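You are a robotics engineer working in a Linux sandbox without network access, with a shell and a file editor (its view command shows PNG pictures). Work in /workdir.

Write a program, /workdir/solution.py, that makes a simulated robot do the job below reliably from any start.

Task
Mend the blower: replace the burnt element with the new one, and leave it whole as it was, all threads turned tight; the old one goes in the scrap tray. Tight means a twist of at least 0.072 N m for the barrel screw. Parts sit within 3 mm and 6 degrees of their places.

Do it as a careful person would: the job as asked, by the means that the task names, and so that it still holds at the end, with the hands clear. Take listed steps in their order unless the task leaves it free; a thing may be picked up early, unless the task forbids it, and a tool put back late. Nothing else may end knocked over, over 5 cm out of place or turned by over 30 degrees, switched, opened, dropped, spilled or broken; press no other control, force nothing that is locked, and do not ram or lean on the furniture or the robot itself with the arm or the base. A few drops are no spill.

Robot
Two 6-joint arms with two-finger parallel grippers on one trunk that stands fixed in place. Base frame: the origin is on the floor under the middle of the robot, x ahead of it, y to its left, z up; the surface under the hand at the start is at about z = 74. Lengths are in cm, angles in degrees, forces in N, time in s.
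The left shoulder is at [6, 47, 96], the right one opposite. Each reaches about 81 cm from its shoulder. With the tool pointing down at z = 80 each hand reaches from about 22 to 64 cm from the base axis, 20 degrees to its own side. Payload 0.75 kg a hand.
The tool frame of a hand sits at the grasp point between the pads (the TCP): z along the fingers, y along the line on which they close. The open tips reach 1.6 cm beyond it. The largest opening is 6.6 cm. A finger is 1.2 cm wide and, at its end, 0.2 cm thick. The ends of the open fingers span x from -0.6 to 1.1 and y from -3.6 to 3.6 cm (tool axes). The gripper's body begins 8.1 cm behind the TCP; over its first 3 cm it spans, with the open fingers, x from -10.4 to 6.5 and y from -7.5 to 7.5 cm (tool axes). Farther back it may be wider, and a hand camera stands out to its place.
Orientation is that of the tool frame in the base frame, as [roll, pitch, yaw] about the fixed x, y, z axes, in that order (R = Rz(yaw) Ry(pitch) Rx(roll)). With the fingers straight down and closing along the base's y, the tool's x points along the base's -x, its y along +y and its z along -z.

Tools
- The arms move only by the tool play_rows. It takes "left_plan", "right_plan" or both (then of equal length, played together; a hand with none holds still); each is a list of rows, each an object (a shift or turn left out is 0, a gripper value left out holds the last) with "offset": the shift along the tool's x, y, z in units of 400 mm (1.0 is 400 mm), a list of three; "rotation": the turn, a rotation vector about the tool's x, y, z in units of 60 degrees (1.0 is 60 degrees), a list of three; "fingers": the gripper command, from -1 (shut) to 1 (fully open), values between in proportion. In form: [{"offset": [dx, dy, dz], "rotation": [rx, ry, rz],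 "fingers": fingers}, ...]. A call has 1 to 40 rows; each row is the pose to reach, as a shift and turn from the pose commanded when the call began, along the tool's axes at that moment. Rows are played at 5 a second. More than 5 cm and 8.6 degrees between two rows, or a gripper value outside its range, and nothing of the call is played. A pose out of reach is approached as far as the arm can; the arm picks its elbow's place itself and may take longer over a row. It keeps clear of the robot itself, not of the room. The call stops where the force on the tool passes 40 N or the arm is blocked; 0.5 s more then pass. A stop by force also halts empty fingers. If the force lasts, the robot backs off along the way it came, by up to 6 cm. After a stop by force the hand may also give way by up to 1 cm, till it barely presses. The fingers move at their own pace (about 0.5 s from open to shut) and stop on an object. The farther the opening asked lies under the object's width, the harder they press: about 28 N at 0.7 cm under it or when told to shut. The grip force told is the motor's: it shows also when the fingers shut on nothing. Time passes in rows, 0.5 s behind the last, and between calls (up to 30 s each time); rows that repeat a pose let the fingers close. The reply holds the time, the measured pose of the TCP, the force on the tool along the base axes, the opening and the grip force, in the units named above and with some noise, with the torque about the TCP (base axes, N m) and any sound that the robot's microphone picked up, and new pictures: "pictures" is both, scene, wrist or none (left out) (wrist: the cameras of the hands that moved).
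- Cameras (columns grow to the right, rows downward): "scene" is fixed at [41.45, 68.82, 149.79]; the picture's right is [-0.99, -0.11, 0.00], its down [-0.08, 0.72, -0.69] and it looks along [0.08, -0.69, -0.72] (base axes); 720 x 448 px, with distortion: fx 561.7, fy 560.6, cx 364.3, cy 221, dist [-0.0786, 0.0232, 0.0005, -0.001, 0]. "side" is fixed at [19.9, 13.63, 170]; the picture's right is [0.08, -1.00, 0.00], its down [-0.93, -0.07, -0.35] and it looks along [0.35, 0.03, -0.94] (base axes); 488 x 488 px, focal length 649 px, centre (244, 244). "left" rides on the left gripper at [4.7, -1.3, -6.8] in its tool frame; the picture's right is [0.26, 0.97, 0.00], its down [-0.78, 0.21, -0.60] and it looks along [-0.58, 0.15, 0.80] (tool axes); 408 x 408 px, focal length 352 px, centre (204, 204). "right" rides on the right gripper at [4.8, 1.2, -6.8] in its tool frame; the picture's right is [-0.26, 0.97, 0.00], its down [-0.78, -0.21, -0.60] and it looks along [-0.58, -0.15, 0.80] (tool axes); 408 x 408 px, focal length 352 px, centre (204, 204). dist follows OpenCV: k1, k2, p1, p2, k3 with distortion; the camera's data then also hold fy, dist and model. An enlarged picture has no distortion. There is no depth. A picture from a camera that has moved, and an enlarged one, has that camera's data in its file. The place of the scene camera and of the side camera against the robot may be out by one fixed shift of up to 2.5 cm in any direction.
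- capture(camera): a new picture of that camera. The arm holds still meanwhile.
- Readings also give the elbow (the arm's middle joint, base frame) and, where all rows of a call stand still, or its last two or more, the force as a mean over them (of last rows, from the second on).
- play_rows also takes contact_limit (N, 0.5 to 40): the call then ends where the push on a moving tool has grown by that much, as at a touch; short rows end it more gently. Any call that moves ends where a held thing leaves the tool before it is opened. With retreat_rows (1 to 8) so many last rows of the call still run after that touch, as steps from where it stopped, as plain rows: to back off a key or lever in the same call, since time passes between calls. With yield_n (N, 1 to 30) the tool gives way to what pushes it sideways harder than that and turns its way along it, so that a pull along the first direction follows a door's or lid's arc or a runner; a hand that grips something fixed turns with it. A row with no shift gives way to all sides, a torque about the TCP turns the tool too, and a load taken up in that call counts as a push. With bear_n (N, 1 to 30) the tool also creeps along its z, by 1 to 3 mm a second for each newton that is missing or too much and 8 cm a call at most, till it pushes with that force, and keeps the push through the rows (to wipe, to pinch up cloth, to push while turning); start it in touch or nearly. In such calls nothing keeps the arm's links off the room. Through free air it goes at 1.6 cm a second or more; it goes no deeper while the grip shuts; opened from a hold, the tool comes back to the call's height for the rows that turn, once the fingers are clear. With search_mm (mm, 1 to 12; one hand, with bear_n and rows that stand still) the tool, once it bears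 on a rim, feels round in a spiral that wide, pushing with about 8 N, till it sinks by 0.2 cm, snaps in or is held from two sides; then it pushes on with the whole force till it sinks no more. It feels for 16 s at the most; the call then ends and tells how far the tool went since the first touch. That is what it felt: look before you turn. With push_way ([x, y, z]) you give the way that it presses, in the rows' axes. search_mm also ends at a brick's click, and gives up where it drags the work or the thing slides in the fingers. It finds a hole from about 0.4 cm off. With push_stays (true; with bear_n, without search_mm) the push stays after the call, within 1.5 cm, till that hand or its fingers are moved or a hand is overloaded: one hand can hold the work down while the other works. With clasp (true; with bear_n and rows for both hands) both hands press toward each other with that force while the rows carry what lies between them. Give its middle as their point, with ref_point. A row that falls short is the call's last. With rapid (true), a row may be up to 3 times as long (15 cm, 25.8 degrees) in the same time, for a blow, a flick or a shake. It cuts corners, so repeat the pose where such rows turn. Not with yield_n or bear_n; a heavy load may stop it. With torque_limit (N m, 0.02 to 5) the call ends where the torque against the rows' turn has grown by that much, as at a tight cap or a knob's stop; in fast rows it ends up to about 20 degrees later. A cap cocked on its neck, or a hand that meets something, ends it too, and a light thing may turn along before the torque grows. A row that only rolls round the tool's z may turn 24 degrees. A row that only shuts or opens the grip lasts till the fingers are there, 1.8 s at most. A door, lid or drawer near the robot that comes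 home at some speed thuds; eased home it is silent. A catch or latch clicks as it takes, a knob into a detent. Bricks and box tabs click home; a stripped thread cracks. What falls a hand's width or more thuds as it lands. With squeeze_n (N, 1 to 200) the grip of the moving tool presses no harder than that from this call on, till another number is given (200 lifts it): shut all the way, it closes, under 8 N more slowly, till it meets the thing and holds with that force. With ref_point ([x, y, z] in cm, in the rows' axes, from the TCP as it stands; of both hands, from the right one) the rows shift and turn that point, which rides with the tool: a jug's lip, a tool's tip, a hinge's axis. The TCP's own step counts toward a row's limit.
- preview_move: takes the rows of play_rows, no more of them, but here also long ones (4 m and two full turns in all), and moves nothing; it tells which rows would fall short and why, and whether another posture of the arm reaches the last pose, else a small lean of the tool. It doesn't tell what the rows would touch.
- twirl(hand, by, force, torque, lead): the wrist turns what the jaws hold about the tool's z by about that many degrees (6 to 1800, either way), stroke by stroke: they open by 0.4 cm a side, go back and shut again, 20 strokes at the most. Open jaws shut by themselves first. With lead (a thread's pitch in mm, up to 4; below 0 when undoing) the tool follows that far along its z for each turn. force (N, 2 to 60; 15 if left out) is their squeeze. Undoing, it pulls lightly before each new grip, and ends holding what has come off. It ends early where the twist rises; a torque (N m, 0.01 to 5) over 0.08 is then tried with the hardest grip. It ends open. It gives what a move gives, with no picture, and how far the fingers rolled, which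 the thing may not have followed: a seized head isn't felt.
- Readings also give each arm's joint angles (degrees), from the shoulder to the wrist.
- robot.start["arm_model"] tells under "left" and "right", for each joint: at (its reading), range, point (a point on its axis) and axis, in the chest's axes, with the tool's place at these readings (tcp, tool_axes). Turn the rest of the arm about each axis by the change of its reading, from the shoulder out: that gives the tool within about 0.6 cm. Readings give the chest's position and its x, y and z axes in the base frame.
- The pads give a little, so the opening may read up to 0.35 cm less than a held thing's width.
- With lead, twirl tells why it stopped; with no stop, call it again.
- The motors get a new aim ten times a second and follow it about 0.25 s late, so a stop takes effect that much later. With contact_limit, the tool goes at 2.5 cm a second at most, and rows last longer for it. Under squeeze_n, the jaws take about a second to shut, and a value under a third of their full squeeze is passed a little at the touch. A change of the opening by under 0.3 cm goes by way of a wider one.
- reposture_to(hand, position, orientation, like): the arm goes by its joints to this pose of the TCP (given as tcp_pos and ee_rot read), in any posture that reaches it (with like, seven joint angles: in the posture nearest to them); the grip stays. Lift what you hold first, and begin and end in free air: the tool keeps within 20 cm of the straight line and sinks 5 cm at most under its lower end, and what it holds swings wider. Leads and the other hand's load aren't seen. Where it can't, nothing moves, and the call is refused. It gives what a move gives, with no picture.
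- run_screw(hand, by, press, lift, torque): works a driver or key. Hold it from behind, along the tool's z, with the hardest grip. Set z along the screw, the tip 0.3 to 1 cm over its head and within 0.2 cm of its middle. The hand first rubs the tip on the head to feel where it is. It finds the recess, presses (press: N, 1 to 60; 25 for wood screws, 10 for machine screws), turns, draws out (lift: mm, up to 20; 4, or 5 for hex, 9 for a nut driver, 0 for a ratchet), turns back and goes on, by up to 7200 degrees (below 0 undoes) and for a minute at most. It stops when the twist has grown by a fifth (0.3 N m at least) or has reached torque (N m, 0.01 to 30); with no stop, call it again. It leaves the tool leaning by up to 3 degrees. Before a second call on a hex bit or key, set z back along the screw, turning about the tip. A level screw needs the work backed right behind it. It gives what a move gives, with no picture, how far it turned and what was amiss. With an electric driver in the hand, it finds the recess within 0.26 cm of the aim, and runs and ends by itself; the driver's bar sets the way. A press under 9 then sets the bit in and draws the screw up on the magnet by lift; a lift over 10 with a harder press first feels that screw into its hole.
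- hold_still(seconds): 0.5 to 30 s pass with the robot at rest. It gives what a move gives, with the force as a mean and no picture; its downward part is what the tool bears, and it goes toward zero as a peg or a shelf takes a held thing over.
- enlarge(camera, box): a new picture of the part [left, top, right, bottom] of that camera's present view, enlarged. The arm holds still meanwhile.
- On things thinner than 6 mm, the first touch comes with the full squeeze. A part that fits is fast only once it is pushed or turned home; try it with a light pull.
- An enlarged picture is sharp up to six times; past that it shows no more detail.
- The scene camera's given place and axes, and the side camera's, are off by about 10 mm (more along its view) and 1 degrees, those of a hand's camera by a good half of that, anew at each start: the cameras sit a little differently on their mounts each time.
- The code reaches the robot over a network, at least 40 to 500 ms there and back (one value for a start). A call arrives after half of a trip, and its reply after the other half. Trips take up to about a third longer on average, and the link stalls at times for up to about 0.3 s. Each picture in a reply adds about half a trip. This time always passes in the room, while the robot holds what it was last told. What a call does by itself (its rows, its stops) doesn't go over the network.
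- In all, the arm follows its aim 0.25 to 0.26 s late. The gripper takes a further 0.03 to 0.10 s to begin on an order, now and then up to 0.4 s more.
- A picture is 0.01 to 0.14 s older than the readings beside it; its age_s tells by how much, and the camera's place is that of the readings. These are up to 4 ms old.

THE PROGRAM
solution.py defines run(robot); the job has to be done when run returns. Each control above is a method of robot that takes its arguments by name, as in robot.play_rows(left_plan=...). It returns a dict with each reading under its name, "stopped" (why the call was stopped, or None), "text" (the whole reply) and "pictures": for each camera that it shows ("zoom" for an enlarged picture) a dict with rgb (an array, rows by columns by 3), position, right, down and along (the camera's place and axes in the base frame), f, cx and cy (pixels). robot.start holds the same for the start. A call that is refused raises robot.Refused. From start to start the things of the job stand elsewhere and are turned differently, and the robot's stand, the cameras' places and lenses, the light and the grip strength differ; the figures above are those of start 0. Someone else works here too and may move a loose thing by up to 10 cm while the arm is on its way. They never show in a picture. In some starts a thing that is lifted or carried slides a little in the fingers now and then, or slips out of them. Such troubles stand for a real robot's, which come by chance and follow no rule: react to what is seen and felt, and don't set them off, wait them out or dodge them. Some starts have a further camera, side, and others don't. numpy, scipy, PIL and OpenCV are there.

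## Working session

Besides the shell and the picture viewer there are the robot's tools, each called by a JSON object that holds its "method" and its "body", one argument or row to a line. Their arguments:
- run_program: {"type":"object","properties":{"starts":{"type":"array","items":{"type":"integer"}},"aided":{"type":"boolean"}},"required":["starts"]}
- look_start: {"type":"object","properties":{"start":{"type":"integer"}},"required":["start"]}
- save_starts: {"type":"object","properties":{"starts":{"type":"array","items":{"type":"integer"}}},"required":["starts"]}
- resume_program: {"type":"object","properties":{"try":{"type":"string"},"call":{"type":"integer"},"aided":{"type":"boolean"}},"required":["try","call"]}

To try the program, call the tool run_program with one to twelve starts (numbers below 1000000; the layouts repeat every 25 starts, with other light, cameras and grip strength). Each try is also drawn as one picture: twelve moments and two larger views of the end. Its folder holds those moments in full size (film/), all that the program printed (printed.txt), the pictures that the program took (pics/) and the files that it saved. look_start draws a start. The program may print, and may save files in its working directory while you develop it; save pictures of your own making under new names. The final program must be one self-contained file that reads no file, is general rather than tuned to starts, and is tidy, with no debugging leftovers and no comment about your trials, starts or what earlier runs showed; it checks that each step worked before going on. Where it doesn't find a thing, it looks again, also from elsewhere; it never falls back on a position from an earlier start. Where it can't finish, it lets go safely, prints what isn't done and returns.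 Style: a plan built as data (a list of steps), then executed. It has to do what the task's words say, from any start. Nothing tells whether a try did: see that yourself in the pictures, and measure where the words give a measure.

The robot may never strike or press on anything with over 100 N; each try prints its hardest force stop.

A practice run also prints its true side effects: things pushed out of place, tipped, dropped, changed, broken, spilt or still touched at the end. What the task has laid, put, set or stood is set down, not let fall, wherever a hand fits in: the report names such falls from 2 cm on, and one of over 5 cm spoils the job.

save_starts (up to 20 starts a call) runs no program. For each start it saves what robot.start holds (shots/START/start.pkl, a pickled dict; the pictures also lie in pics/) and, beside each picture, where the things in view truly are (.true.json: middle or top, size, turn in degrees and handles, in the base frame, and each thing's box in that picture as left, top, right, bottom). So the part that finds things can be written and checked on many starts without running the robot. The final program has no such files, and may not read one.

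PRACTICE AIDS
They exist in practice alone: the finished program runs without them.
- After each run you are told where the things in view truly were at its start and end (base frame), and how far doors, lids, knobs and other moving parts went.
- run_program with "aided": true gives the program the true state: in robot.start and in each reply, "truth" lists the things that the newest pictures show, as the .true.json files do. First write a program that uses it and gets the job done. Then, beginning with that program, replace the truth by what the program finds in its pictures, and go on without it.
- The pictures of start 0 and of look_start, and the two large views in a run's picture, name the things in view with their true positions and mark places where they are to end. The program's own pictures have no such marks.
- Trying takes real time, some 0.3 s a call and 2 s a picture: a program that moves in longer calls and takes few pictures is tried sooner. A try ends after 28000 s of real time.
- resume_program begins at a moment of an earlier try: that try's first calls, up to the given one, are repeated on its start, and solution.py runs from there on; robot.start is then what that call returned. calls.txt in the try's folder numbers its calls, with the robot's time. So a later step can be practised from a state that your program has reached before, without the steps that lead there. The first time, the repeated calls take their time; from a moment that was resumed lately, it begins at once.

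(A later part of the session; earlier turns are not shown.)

{"method": "run_program", "body": {
  "starts": [201,203,204,206,208,209,211,214,215,217,218,224]
}}

```text
start 201: the program ran to its end; ended at 1617 s after 1207 calls; force stops 0; side effects: none; picture: runs/085_start201/film.png
truly, at the start (base frame, cm): steel barrel middle [50.5, 19.0, 88.1], turned -90.0 degrees; heat guard middle [50.5, 19.0, 87.3], turned -90.0 degrees; new element middle [45.4, 9.4, 76.0], turned 97.0 degrees; nozzle middle [50.5, 19.0, 93.5], turned -90.0 degrees; scrap tray top [56.0, -11.0, 75.3], turned -90.0 degrees; cross screwdriver middle [39.0, -5.0, 76.4], turned 90.0 degrees; hand blower middle [54.3, 19.0, 79.8], turned -90.0 degrees; blower kit board middle [49.0, 19.0, 74.9], turned -90.0 degrees; scrap tray middle [56.0, -11.0, 76.3], turned -90.0 degrees
truly, at the end (base frame, cm): steel barrel middle [50.6, 18.9, 88.1], turned -90.0 degrees; heat guard middle [50.7, 18.9, 87.3], turned -90.0 degrees; new element middle [50.6, 19.0, 86.6], turned 87.0 degrees; barrel screw middle [50.6, 15.9, 84.4], turned -18.0 degrees; nozzle middle [50.6, 18.9, 93.5], turned -91.0 degrees; burnt element middle [56.3, -11.3, 76.5], turned -2.0 degrees; scrap tray top [56.0, -11.0, 75.3], turned -90.0 degrees; hand blower middle [54.4, 18.9, 79.8], turned -90.0 degrees; blower kit board middle [49.0, 19.0, 74.9], turned -90.0 degrees; cross screwdriver middle [39.2, -5.0, 76.4], turned 90.0 degrees; scrap tray middle [56.0, -11.0, 76.3], turned -90.0 degrees
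The blower is mended.

start 203: the program ran to its end; ended at 545 s after 313 calls; force stops 0; side effects: none; picture: runs/085_start203/film.png
truly, at the start (base frame, cm): steel barrel middle [45.5, 19.0, 88.1], turned -90.0 degrees; heat guard middle [45.5, 19.0, 87.3], turned -90.0 degrees; new element middle [44.6, 29.0, 76.0], turned 48.0 degrees; nozzle middle [45.5, 19.0, 93.5], turned -90.0 degrees; scrap tray top [51.5, -6.7, 75.3], turned 111.0 degrees; cross screwdriver middle [34.0, -5.0, 76.4], turned 90.0 degrees; hand blower middle [49.2, 19.0, 79.8], turned -90.0 degrees; scrap tray middle [51.5, -6.7, 76.3], turned 111.0 degrees; blower kit board middle [44.0, 19.0, 74.9], turned -90.0 degrees
truly, at the end (base frame, cm): ceramic diffuser middle [45.5, 19.0, 90.4], turned -90.0 degrees; steel barrel middle [45.5, 19.0, 88.1], turned -90.0 degrees; heat guard middle [48.8, 50.6, 78.0], turned 43.0 degrees; new element middle [44.7, 29.1, 76.1], turned 48.0 degrees; barrel screw middle [45.5, 22.1, 84.4], turned -90.0 degrees; barrel screw middle [45.5, 15.9, 84.4], turned -90.0 degrees; nozzle middle [51.7, 55.5, 77.1], turned -82.0 degrees; scrap tray top [51.5, -6.7, 75.3], turned 111.0 degrees; hand blower middle [49.2, 19.0, 79.8], turned -90.0 degrees; blower kit board middle [44.0, 19.0, 74.9], turned -90.0 degrees; cross screwdriver middle [34.0, -5.0, 76.4], turned 90.0 degrees; scrap tray middle [51.5, -6.7, 76.3], turned 111.0 degrees
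Setback in 'take off guard': the left arm stopped in row 3 (left hand): the held thing left the tool; the commanded pose is now the measured one
Setback in 'take off guard': the guard is not to be seen
Setback in 'take off guard': the guard is not to be seen
Setback in 'take off guard': the guard is not to be seen
Setback in 'take off guard': the guard is not to be seen
Setback in 'take off guard': the guard is not to be seen
Setback in 'take off guard': the guard is not to be seen
Not done: take off guard; undo 0; undo 1; put back driver; take off barrel; take off sleeve; scrap burnt element; put on new element; put on sleeve; put on barrel; tighten 0; tighten 1; put back driver; put on guard; put on nozzle; clear hands

start 204: the program ran to its end; ended at 2242 s after 1419 calls; force stops 0; side effects: none; picture: runs/085_start204/film.png
truly, at the start (base frame, cm): steel barrel middle [40.5, 14.0, 88.1], turned -90.0 degrees; heat guard middle [40.5, 14.0, 87.3], turned -90.0 degrees; new element middle [43.0, -1.7, 76.0], turned 32.0 degrees; nozzle middle [40.5, 14.0, 93.5], turned -90.0 degrees; scrap tray top [44.7, -11.0, 75.3], turned 3.0 degrees; hand blower middle [44.2, 14.0, 79.8], turned -90.0 degrees; cross screwdriver middle [29.0, -10.0, 76.4], turned 90.0 degrees; blower kit board middle [39.0, 14.0, 74.9], turned -90.0 degrees; scrap tray middle [44.7, -11.0, 76.3], turned 3.0 degrees
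truly, at the end (base frame, cm): ceramic diffuser middle [40.7, 13.7, 90.4], turned -93.0 degrees; steel barrel middle [40.8, 13.7, 88.1], turned -90.0 degrees; heat guard middle [40.8, 13.7, 87.3], turned -82.0 degrees; new element middle [40.7, 13.8, 86.6], turned 88.0 degrees; barrel screw middle [40.7, 16.9, 84.4], turned -37.0 degrees; barrel screw middle [40.7, 10.7, 84.4], turned 29.0 degrees; nozzle middle [40.8, 13.7, 93.5], turned -92.0 degrees; burnt element middle [44.5, -10.9, 76.5], turned -88.0 degrees; scrap tray top [44.8, -11.2, 75.3], turned 3.0 degrees; hand blower middle [44.5, 13.8, 79.8], turned -90.0 degrees; cross screwdriver middle [29.0, -10.0, 76.4], turned 89.0 degrees; blower kit board middle [39.1, 13.9, 74.9], turned -90.0 degrees; scrap tray middle [44.8, -11.2, 76.3], turned 3.0 degrees
Setback in 'put on guard': the left arm stopped in row 7 (left hand): the held thing left the tool; the commanded pose is now the measured one
The blower is mended.

start 206: the program ran to its end; ended at 1790 s after 1265 calls; force stops 0; side effects: none; picture: runs/085_start206/film.png
truly, at the start (base frame, cm): steel barrel middle [40.5, 19.0, 88.1], turned -90.0 degrees; heat guard middle [40.5, 19.0, 87.3], turned -90.0 degrees; new element middle [39.2, -2.9, 76.0], turned 19.0 degrees; nozzle middle [40.5, 19.0, 93.5], turned -90.0 degrees; scrap tray top [46.0, -11.0, 75.3], turned -90.0 degrees; hand blower middle [44.2, 19.0, 79.8], turned -90.0 degrees; blower kit board middle [39.0, 19.0, 74.9], turned -90.0 degrees; cross screwdriver middle [29.0, -5.0, 76.4], turned 90.0 degrees; scrap tray middle [46.0, -11.0, 76.3], turned -90.0 degrees; blower leaflet middle [71.0, 16.7, 87.3], turned -97.0 degrees
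truly, at the end (base frame, cm): ceramic diffuser middle [40.7, 18.9, 90.4], turned -79.0 degrees; steel barrel middle [40.7, 18.9, 88.1], turned -90.0 degrees; heat guard middle [40.7, 18.8, 87.3], turned -90.0 degrees; new element middle [40.7, 18.8, 86.6], turned 95.0 degrees; barrel screw middle [40.7, 15.7, 84.4], turned 53.0 degrees; nozzle middle [40.7, 18.9, 93.5], turned -90.0 degrees; burnt element middle [46.0, -11.5, 76.5], turned 1.0 degrees; scrap tray top [46.1, -11.0, 75.3], turned -90.0 degrees; hand blower middle [44.4, 18.8, 79.8], turned -90.0 degrees; blower kit board middle [39.1, 19.0, 74.9], turned -90.0 degrees; cross screwdriver middle [29.3, -4.9, 76.4], turned 88.0 degrees; scrap tray middle [46.1, -11.0, 76.3], turned -90.0 degrees
Setback in 'undo 0': the right arm stopped in row 8 (right hand): the held thing left the tool; the commanded pose is now the measured one
Setback in 'undo 0': the driver is not where it was
Setback in 'undo 0': the driver is not where it was
The blower is mended.

start 208: the program ran to its end; ended at 1043 s after 840 calls; force stops 0; side effects: none; picture: runs/085_start208/film.png
truly, at the start (base frame, cm): steel barrel middle [45.5, 9.0, 88.1], turned -90.0 degrees; heat guard middle [45.5, 9.0, 87.3], turned -90.0 degrees; new element middle [56.6, -13.9, 76.0], turned 81.0 degrees; nozzle middle [45.5, 9.0, 93.5], turned -90.0 degrees; scrap tray top [46.7, -15.0, 75.3], turned 169.0 degrees; cross screwdriver middle [34.0, -15.0, 76.4], turned 90.0 degrees; scrap tray middle [46.7, -15.0, 76.3], turned 169.0 degrees; hand blower middle [49.3, 9.0, 79.8], turned -90.0 degrees; blower kit board middle [44.0, 9.0, 74.9], turned -90.0 degrees
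truly, at the end (base frame, cm): ceramic diffuser middle [44.7, 9.6, 90.4], turned -97.0 degrees; steel barrel middle [44.6, 9.6, 88.1], turned -91.0 degrees; heat guard middle [53.5, 45.0, 77.8], turned -90.0 degrees; new element middle [56.6, -13.8, 76.1], turned 81.0 degrees; barrel screw middle [44.7, 12.8, 84.8], turned -177.0 degrees; nozzle middle [41.4, 45.1, 77.1], turned -90.0 degrees; scrap tray top [46.7, -15.0, 75.3], turned 169.0 degrees; cross screwdriver middle [34.2, -14.8, 76.4], turned 90.0 degrees; hand blower middle [48.4, 9.6, 79.8], turned -91.0 degrees; scrap tray middle [46.7, -15.0, 76.3], turned 169.0 degrees; blower kit board middle [44.0, 9.0, 74.9], turned -90.0 degrees
Setback in 'take off barrel': the left arm stopped in row 8 (left hand): the held thing left the tool; the commanded pose is now the measured one
Setback in 'take off barrel': the left arm stopped in row 8 (left hand): the held thing left the tool; the commanded pose is now the measured one
Setback in 'take off barrel': the left arm stopped in row 8 (left hand): the held thing left the tool; the commanded pose is now the measured one
Setback in 'take off barrel': the left arm stopped in row 8 (left hand): the held thing left the tool; the commanded pose is now the measured one
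Setback in 'take off barrel': the left arm stopped in row 8 (left hand): the held thing left the tool; the commanded pose is now the measured one
Setback in 'take off barrel': the left arm stopped in row 8 (left hand): the held thing left the tool; the commanded pose is now the measured one
Setback in 'take off barrel': the left arm stopped in row 8 (left hand): the held thing left the tool; the commanded pose is now the measured one
Not done: take off barrel; take off sleeve; scrap burnt element; put on new element; put on sleeve; put on barrel; tighten 0; tighten 1; put back driver; put on guard; put on nozzle; clear hands

start 209: the program ran to its end; ended at 1658 s after 1244 calls; force stops 0; side effects: none; picture: runs/085_start209/film.png
truly, at the start (base frame, cm): steel barrel middle [45.5, 9.0, 88.1], turned -90.0 degrees; heat guard middle [45.5, 9.0, 87.3], turned -90.0 degrees; new element middle [49.0, 21.1, 76.0], turned 28.0 degrees; nozzle middle [45.5, 9.0, 93.5], turned -90.0 degrees; scrap tray top [51.0, -21.0, 75.3], turned -90.0 degrees; cross screwdriver middle [34.0, -15.0, 76.4], turned 90.0 degrees; hand blower middle [49.3, 9.0, 79.8], turned -90.0 degrees; scrap tray middle [51.0, -21.0, 76.3], turned -90.0 degrees; blower kit board middle [44.0, 9.0, 74.9], turned -90.0 degrees
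truly, at the end (base frame, cm): steel barrel middle [45.7, 8.9, 88.1], turned -90.0 degrees; heat guard middle [45.7, 8.9, 87.3], turned -89.0 degrees; barrel screw middle [45.6, 5.8, 84.4], turned 54.0 degrees; nozzle middle [45.7, 8.9, 93.5], turned -89.0 degrees; burnt element middle [50.9, -21.2, 76.5], turned 0.0 degrees; scrap tray top [51.0, -21.0, 75.3], turned -90.0 degrees; cross screwdriver middle [34.1, -15.0, 76.4], turned 90.0 degrees; hand blower middle [49.4, 8.9, 79.8], turned -90.0 degrees; scrap tray middle [51.0, -21.0, 76.3], turned -90.0 degrees; blower kit board middle [44.1, 9.0, 74.9], turned -90.0 degrees
The blower is mended.

start 211: the program ran to its end; ended at 1858 s after 1400 calls; force stops 0; side effects: none; picture: runs/085_start211/film.png
truly, at the start (base frame, cm): steel barrel middle [40.5, 14.0, 88.1], turned -90.0 degrees; heat guard middle [40.5, 14.0, 87.3], turned -90.0 degrees; new element middle [42.2, -1.2, 76.0], turned 12.0 degrees; nozzle middle [40.5, 14.0, 93.5], turned -90.0 degrees; scrap tray top [46.0, -16.0, 75.3], turned -90.0 degrees; cross screwdriver middle [29.0, -10.0, 76.4], turned 90.0 degrees; scrap tray middle [46.0, -16.0, 76.3], turned -90.0 degrees; hand blower middle [44.3, 14.0, 79.8], turned -90.0 degrees; blower kit board middle [39.0, 14.0, 74.9], turned -90.0 degrees
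truly, at the end (base frame, cm): ceramic diffuser middle [40.6, 13.9, 90.4], turned -96.0 degrees; steel barrel middle [40.6, 13.8, 88.1], turned -90.0 degrees; heat guard middle [40.7, 13.9, 87.3], turned -90.0 degrees; new element middle [40.6, 13.9, 86.6], turned 90.0 degrees; barrel screw middle [40.6, 10.8, 84.4], turned 79.0 degrees; nozzle middle [40.6, 13.8, 93.5], turned -88.0 degrees; burnt element middle [45.8, -16.4, 76.4], turned 1.0 degrees; scrap tray top [46.0, -16.0, 75.3], turned -90.0 degrees; hand blower middle [44.4, 13.9, 79.8], turned -90.0 degrees; cross screwdriver middle [29.1, -9.9, 76.4], turned 90.0 degrees; blower kit board middle [39.1, 14.0, 74.9], turned -90.0 degrees; scrap tray middle [46.0, -16.0, 76.3], turned -90.0 degrees
Setback in 'put on new element': the right arm stopped in row 1 (right hand): the held thing left the tool; the commanded pose is now the measured one
The blower is mended.

start 214: the program ran to its end; ended at 1976 s after 1530 calls; force stops 0; side effects: none; picture: runs/085_start214/film.png
truly, at the start (base frame, cm): steel barrel middle [40.5, 14.0, 88.1], turned -90.0 degrees; heat guard middle [40.5, 14.0, 87.3], turned -90.0 degrees; new element middle [50.7, -0.6, 76.0], turned 13.0 degrees; nozzle middle [40.5, 14.0, 93.5], turned -90.0 degrees; scrap tray top [45.0, -11.6, 75.3], turned -84.0 degrees; hand blower middle [44.3, 14.0, 79.8], turned -90.0 degrees; cross screwdriver middle [29.0, -10.0, 76.4], turned 90.0 degrees; scrap tray middle [45.0, -11.6, 76.3], turned -84.0 degrees; blower kit board middle [39.0, 14.0, 74.9], turned -90.0 degrees; blower leaflet middle [71.3, 15.6, 87.3], turned -79.0 degrees
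truly, at the end (base frame, cm): steel barrel middle [40.6, 13.7, 88.1], turned -89.0 degrees; heat guard middle [40.7, 13.7, 87.3], turned -90.0 degrees; new element middle [40.6, 13.8, 86.6], turned 89.0 degrees; barrel screw middle [40.6, 10.7, 84.4], turned 48.0 degrees; nozzle middle [40.6, 13.7, 93.5], turned -89.0 degrees; burnt element middle [44.8, -12.1, 76.5], turned 1.0 degrees; scrap tray top [45.0, -11.7, 75.3], turned -84.0 degrees; hand blower middle [44.4, 13.8, 79.8], turned -90.0 degrees; cross screwdriver middle [29.1, -10.0, 76.4], turned 90.0 degrees; blower kit board middle [39.0, 13.9, 74.9], turned -90.0 degrees; scrap tray middle [45.0, -11.7, 76.3], turned -84.0 degrees
The blower is mended.

start 215: the program ran to its end; ended at 1721 s after 1310 calls; force stops 0; side effects: none; picture: runs/085_start215/film.png
truly, at the start (base frame, cm): steel barrel middle [40.5, 9.0, 88.1], turned -90.0 degrees; heat guard middle [40.5, 9.0, 87.3], turned -90.0 degrees; new element middle [54.5, -0.8, 76.0], turned 158.0 degrees; nozzle middle [40.5, 9.0, 93.5], turned -90.0 degrees; scrap tray top [45.8, -14.5, 75.3], turned 180.0 degrees; cross screwdriver middle [29.0, -15.0, 76.4], turned 90.0 degrees; scrap tray middle [45.8, -14.5, 76.3], turned 180.0 degrees; hand blower middle [44.3, 9.0, 79.8], turned -90.0 degrees; blower kit board middle [39.0, 9.0, 74.9], turned -90.0 degrees
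truly, at the end (base frame, cm): mica sleeve middle [40.6, 8.8, 87.3], turned -94.0 degrees; ceramic diffuser middle [40.6, 8.8, 90.4], turned -94.0 degrees; steel barrel middle [40.6, 8.8, 88.1], turned -91.0 degrees; heat guard middle [40.6, 8.8, 87.3], turned -90.0 degrees; new element middle [40.6, 8.9, 86.6], turned 87.0 degrees; barrel screw middle [40.6, 12.0, 84.4], turned -24.0 degrees; barrel screw middle [40.6, 5.8, 84.4], turned 156.0 degrees; nozzle middle [40.6, 8.8, 93.5], turned -91.0 degrees; burnt element middle [45.5, -15.3, 76.5], turned -89.0 degrees; scrap tray top [45.9, -14.8, 75.3], turned 180.0 degrees; cross screwdriver middle [29.4, -14.6, 76.4], turned 89.0 degrees; hand blower middle [44.3, 8.9, 79.8], turned -90.0 degrees; scrap tray middle [45.9, -14.8, 76.3], turned 180.0 degrees; blower kit board middle [39.0, 9.0, 74.9], turned -90.0 degrees
Setback in 'tighten 0': the driver is not where it was
Setback in 'put on guard': the guard is not where it was
The blower is mended.

start 217: the program ran to its end; ended at 1971 s after 1633 calls; force stops 0; side effects: none; picture: runs/085_start217/film.png
truly, at the start (base frame, cm): steel barrel middle [45.5, 9.0, 88.1], turned -90.0 degrees; heat guard middle [45.5, 9.0, 87.3], turned -90.0 degrees; new element middle [54.3, -2.8, 76.0], turned 64.0 degrees; nozzle middle [45.5, 9.0, 93.5], turned -90.0 degrees; scrap tray top [51.0, -21.0, 75.3], turned -90.0 degrees; cross screwdriver middle [34.0, -15.0, 76.4], turned 90.0 degrees; hand blower middle [49.3, 9.0, 79.8], turned -90.0 degrees; blower kit board middle [44.0, 9.0, 74.9], turned -90.0 degrees; scrap tray middle [51.0, -21.0, 76.3], turned -90.0 degrees
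truly, at the end (base frame, cm): ceramic diffuser middle [45.7, 8.9, 90.4], turned -88.0 degrees; steel barrel middle [45.6, 8.9, 88.1], turned -90.0 degrees; heat guard middle [45.7, 8.8, 87.3], turned -90.0 degrees; new element middle [45.6, 8.9, 86.6], turned 88.0 degrees; barrel screw middle [45.6, 5.8, 84.4], turned 28.0 degrees; nozzle middle [45.6, 8.9, 93.5], turned -92.0 degrees; burnt element middle [51.2, -21.4, 76.5], turned 1.0 degrees; scrap tray top [51.1, -21.0, 75.3], turned -90.0 degrees; cross screwdriver middle [34.4, -14.7, 76.4], turned 89.0 degrees; hand blower middle [49.4, 8.9, 79.8], turned -90.0 degrees; scrap tray middle [51.1, -21.0, 76.3], turned -90.0 degrees; blower kit board middle [44.0, 9.0, 74.9], turned -90.0 degrees
The blower is mended.

start 218: the program ran to its end; ended at 1771 s after 1364 calls; force stops 0; side effects: none; picture: runs/085_start218/film.png
truly, at the start (base frame, cm): steel barrel middle [45.5, 14.0, 88.1], turned -90.0 degrees; heat guard middle [45.5, 14.0, 87.3], turned -90.0 degrees; new element middle [49.3, 2.7, 76.0], turned 150.0 degrees; nozzle middle [45.5, 14.0, 93.5], turned -90.0 degrees; scrap tray top [51.0, -16.0, 75.3], turned -90.0 degrees; cross screwdriver middle [34.0, -10.0, 76.4], turned 90.0 degrees; hand blower middle [49.3, 14.0, 79.8], turned -90.0 degrees; blower kit board middle [44.0, 14.0, 74.9], turned -90.0 degrees; scrap tray middle [51.0, -16.0, 76.3], turned -90.0 degrees; blower leaflet middle [74.6, 13.2, 87.3], turned -88.0 degrees
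truly, at the end (base frame, cm): ceramic diffuser middle [45.7, 13.8, 90.4], turned -93.0 degrees; steel barrel middle [45.7, 13.7, 88.1], turned -89.0 degrees; heat guard middle [45.7, 13.8, 87.3], turned -90.0 degrees; new element middle [45.7, 13.8, 86.6], turned 88.0 degrees; barrel screw middle [45.7, 10.7, 84.4], turned -22.0 degrees; nozzle middle [45.7, 13.7, 93.5], turned -95.0 degrees; burnt element middle [51.2, -16.6, 76.5], turned 0.0 degrees; scrap tray top [51.1, -16.0, 75.3], turned -90.0 degrees; hand blower middle [49.4, 13.8, 79.8], turned -90.0 degrees; cross screwdriver middle [34.2, -9.8, 76.4], turned 90.0 degrees; blower kit board middle [44.1, 13.9, 74.9], turned -90.0 degrees; scrap tray middle [51.1, -16.0, 76.3], turned -90.0 degrees
Setback in 'put on new element': the new element is not where it was
The blower is mended.

start 224: the program ran to its end; ended at 2026 s after 1553 calls; force stops 0; side effects: none; picture: runs/085_start224/film.png
truly, at the start (base frame, cm): steel barrel middle [40.5, 14.0, 88.1], turned -90.0 degrees; heat guard middle [40.5, 14.0, 87.3], turned -90.0 degrees; new element middle [44.2, 0.1, 76.0], turned -179.0 degrees; nozzle middle [40.5, 14.0, 93.5], turned -90.0 degrees; scrap tray top [46.0, -16.0, 75.3], turned -90.0 degrees; cross screwdriver middle [29.0, -10.0, 76.4], turned 90.0 degrees; scrap tray middle [46.0, -16.0, 76.3], turned -90.0 degrees; hand blower middle [44.2, 14.0, 79.8], turned -90.0 degrees; blower kit board middle [39.0, 14.0, 74.9], turned -90.0 degrees
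truly, at the end (base frame, cm): steel barrel middle [40.7, 13.8, 88.1], turned -90.0 degrees; heat guard middle [40.8, 13.8, 87.3], turned -90.0 degrees; new element middle [40.7, 13.8, 86.6], turned 89.0 degrees; barrel screw middle [40.7, 10.7, 84.4], turned 50.0 degrees; nozzle middle [40.7, 13.8, 93.5], turned -88.0 degrees; burnt element middle [46.0, -16.5, 76.5], turned 0.0 degrees; scrap tray top [46.1, -16.1, 75.3], turned -90.0 degrees; hand blower middle [44.4, 13.8, 79.8], turned -90.0 degrees; cross screwdriver middle [29.3, -9.8, 76.4], turned 90.0 degrees; blower kit board middle [39.1, 13.9, 74.9], turned -90.0 degrees; scrap tray middle [46.1, -16.1, 76.3], turned -90.0 degrees
Setback in 'put on new element': the new element does not go on
Setback in 'put on new element': the new element does not go on
Setback in 'put on new element': the new element does not go on
Setback in 'put on new element': the new element does not go on
The blower is mended.
```

```bash
cd /workdir; cp solution.py dev/solution_085.py; ls runs/085_start203 runs/085_start203/film; ls runs/085_start203/pics | grep png | tr '\n' ' '; echo; ls runs/085_start208/pics | grep png | tr '\n' ' ' | tail -c 2200
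```

```text
runs/085_start203:
calls.txt
film
film.png
pics
printed.txt
solution.py

runs/085_start203/film:
00_0s.png
01_27s.png
02_56s.png
03_82s.png
04_110s.png
05_138s.png
06_185s.png
07_231s.png
08_288s.png
09_361s.png
10_456s.png
11_545s.png
000_left.png 000_right.png 000_scene.png 000_side.png 003_right.png 006_right.png 008_right.png 010_right.png 015_left.png 017_left.png 019_left.png 022_left.png 024_left.png 027_left.png 030_left.png 033_left.png 037_left.png 040_left.png 044_right.png 046_right.png 050_right.png 054_right.png 057_right.png 059_right.png 062_right.png 066_left.png 068_left.png 071_left.png 073_left.png 077_left.png 079_left.png 081_left.png 086_left.png 087_left.png 089_left.png 093_left.png 095_left.png 106_left.png 112_left.png 114_left.png 119_left.png 120_left.png 122_left.png 134_left.png 136_left.png 137_zoom.png 139_left.png 141_left.png 144_left.png 146_left.png 150_right.png 153_left.png 156_left.png 159_left.png 162_right.png 171_left.png 173_left.png 174_zoom.png 176_left.png 178_left.png 181_left.png 183_left.png 186_right.png 190_left.png 192_left.png 196_left.png 199_right.png 208_left.png 210_left.png 211_zoom.png 213_left.png 215_left.png 218_left.png 220_left.png 223_right.png 227_left.png 229_left.png 232_left.png 234_right.png 243_left.png 245_left.png 246_zoom.png 249_left.png 251_left.png 253_left.png 255_left.png 259_right.png 262_left.png 264_left.png 267_left.png 271_right.png 279_left.png 283_left.png 284_zoom.png 286_left.png 288_left.png 290_left.png 292_left.png 295_right.png 299_left.png 301_left.png 303_left.png 305_left.png 308_right.png 317_left.png 320_left.png 321_zoom.png 323_left.png 326_left.png 328_left.png 330_left.png 334_right.png 338_left.png 340_left.png 342_left.png 344_left.png 347_right.png 356_left.png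 
left.png 113_left.png 114_left.png 116_left.png 120_left.png 123_left.png 134_right.png 138_right.png 141_right.png 145_right.png 152_right.png 154_left.png 156_left.png 157_right.png 160_left.png 161_right.png 166_left.png 171_left.png 172_zoom.png 174_left.png 177_left.png 183_zoom.png 189_zoom.png 195_zoom.png 200_zoom.png 208_zoom.png 212_left.png 213_zoom.png 215_left.png 219_left.png 225_zoom.png 231_zoom.png 238_zoom.png 246_zoom.png 252_zoom.png 256_left.png 257_zoom.png 261_left.png 263_right.png 266_right.png 267_left.png 269_right.png 270_left.png 278_right.png 283_right.png 285_left.png 288_left.png 289_right.png 291_left.png 292_right.png 296_left.png 300_left.png 301_zoom.png 304_left.png 306_left.png 311_zoom.png 319_zoom.png 326_zoom.png 333_zoom.png 338_zoom.png 344_left.png 345_zoom.png 347_left.png 350_left.png 356_zoom.png 365_zoom.png 372_zoom.png 375_zoom.png 388_zoom.png 393_left.png 394_zoom.png 396_left.png 399_left.png 403_zoom.png 409_zoom.png 416_zoom.png 422_zoom.png 433_zoom.png 442_zoom.png 450_zoom.png 455_left.png 456_zoom.png 460_left.png 462_left.png 466_zoom.png 471_zoom.png 483_zoom.png 493_zoom.png 500_zoom.png 509_zoom.png 519_zoom.png 525_zoom.png 533_zoom.png 541_zoom.png 548_zoom.png 554_zoom.png 562_zoom.png 571_zoom.png 577_zoom.png 588_zoom.png 607_zoom.png 615_zoom.png 621_zoom.png 627_zoom.png 633_zoom.png 641_left.png 643_right.png 649_right.png 650_left.png 653_right.png 654_left.png 658_right.png 666_right.png 668_right.png 678_left.png 681_left.png 684_left.png 694_left.png 695_left.png 705_left.png 707_left.png 708_zoom.png 711_left.png 714_left.png 716_left.png 724_left.png 725_left.png 734_left.png 736_left.png 737_zoom.png 741_left.png 745_left.png 750_left.png 757_left.png 758_left.png 767_left.png 769_left.png 770_zoom.png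 773_left.png 780_left.png 782_left.png 791_left.png 792_left.png 801_left.png 803_left.png 804_zoom.png 807_left.png 811_left.png 815_left.png 823_left.png 824_left.png 833_left.png 836_left.png 837_zoom.png 840_left.png 843_left.png 847_left.png 854_left.png 855_left.png 865_left.png 868_left.png 869_zoom.png 873_left.png 877_left.png 879_left.png 885_left.png 886_left.png 896_left.png 
```

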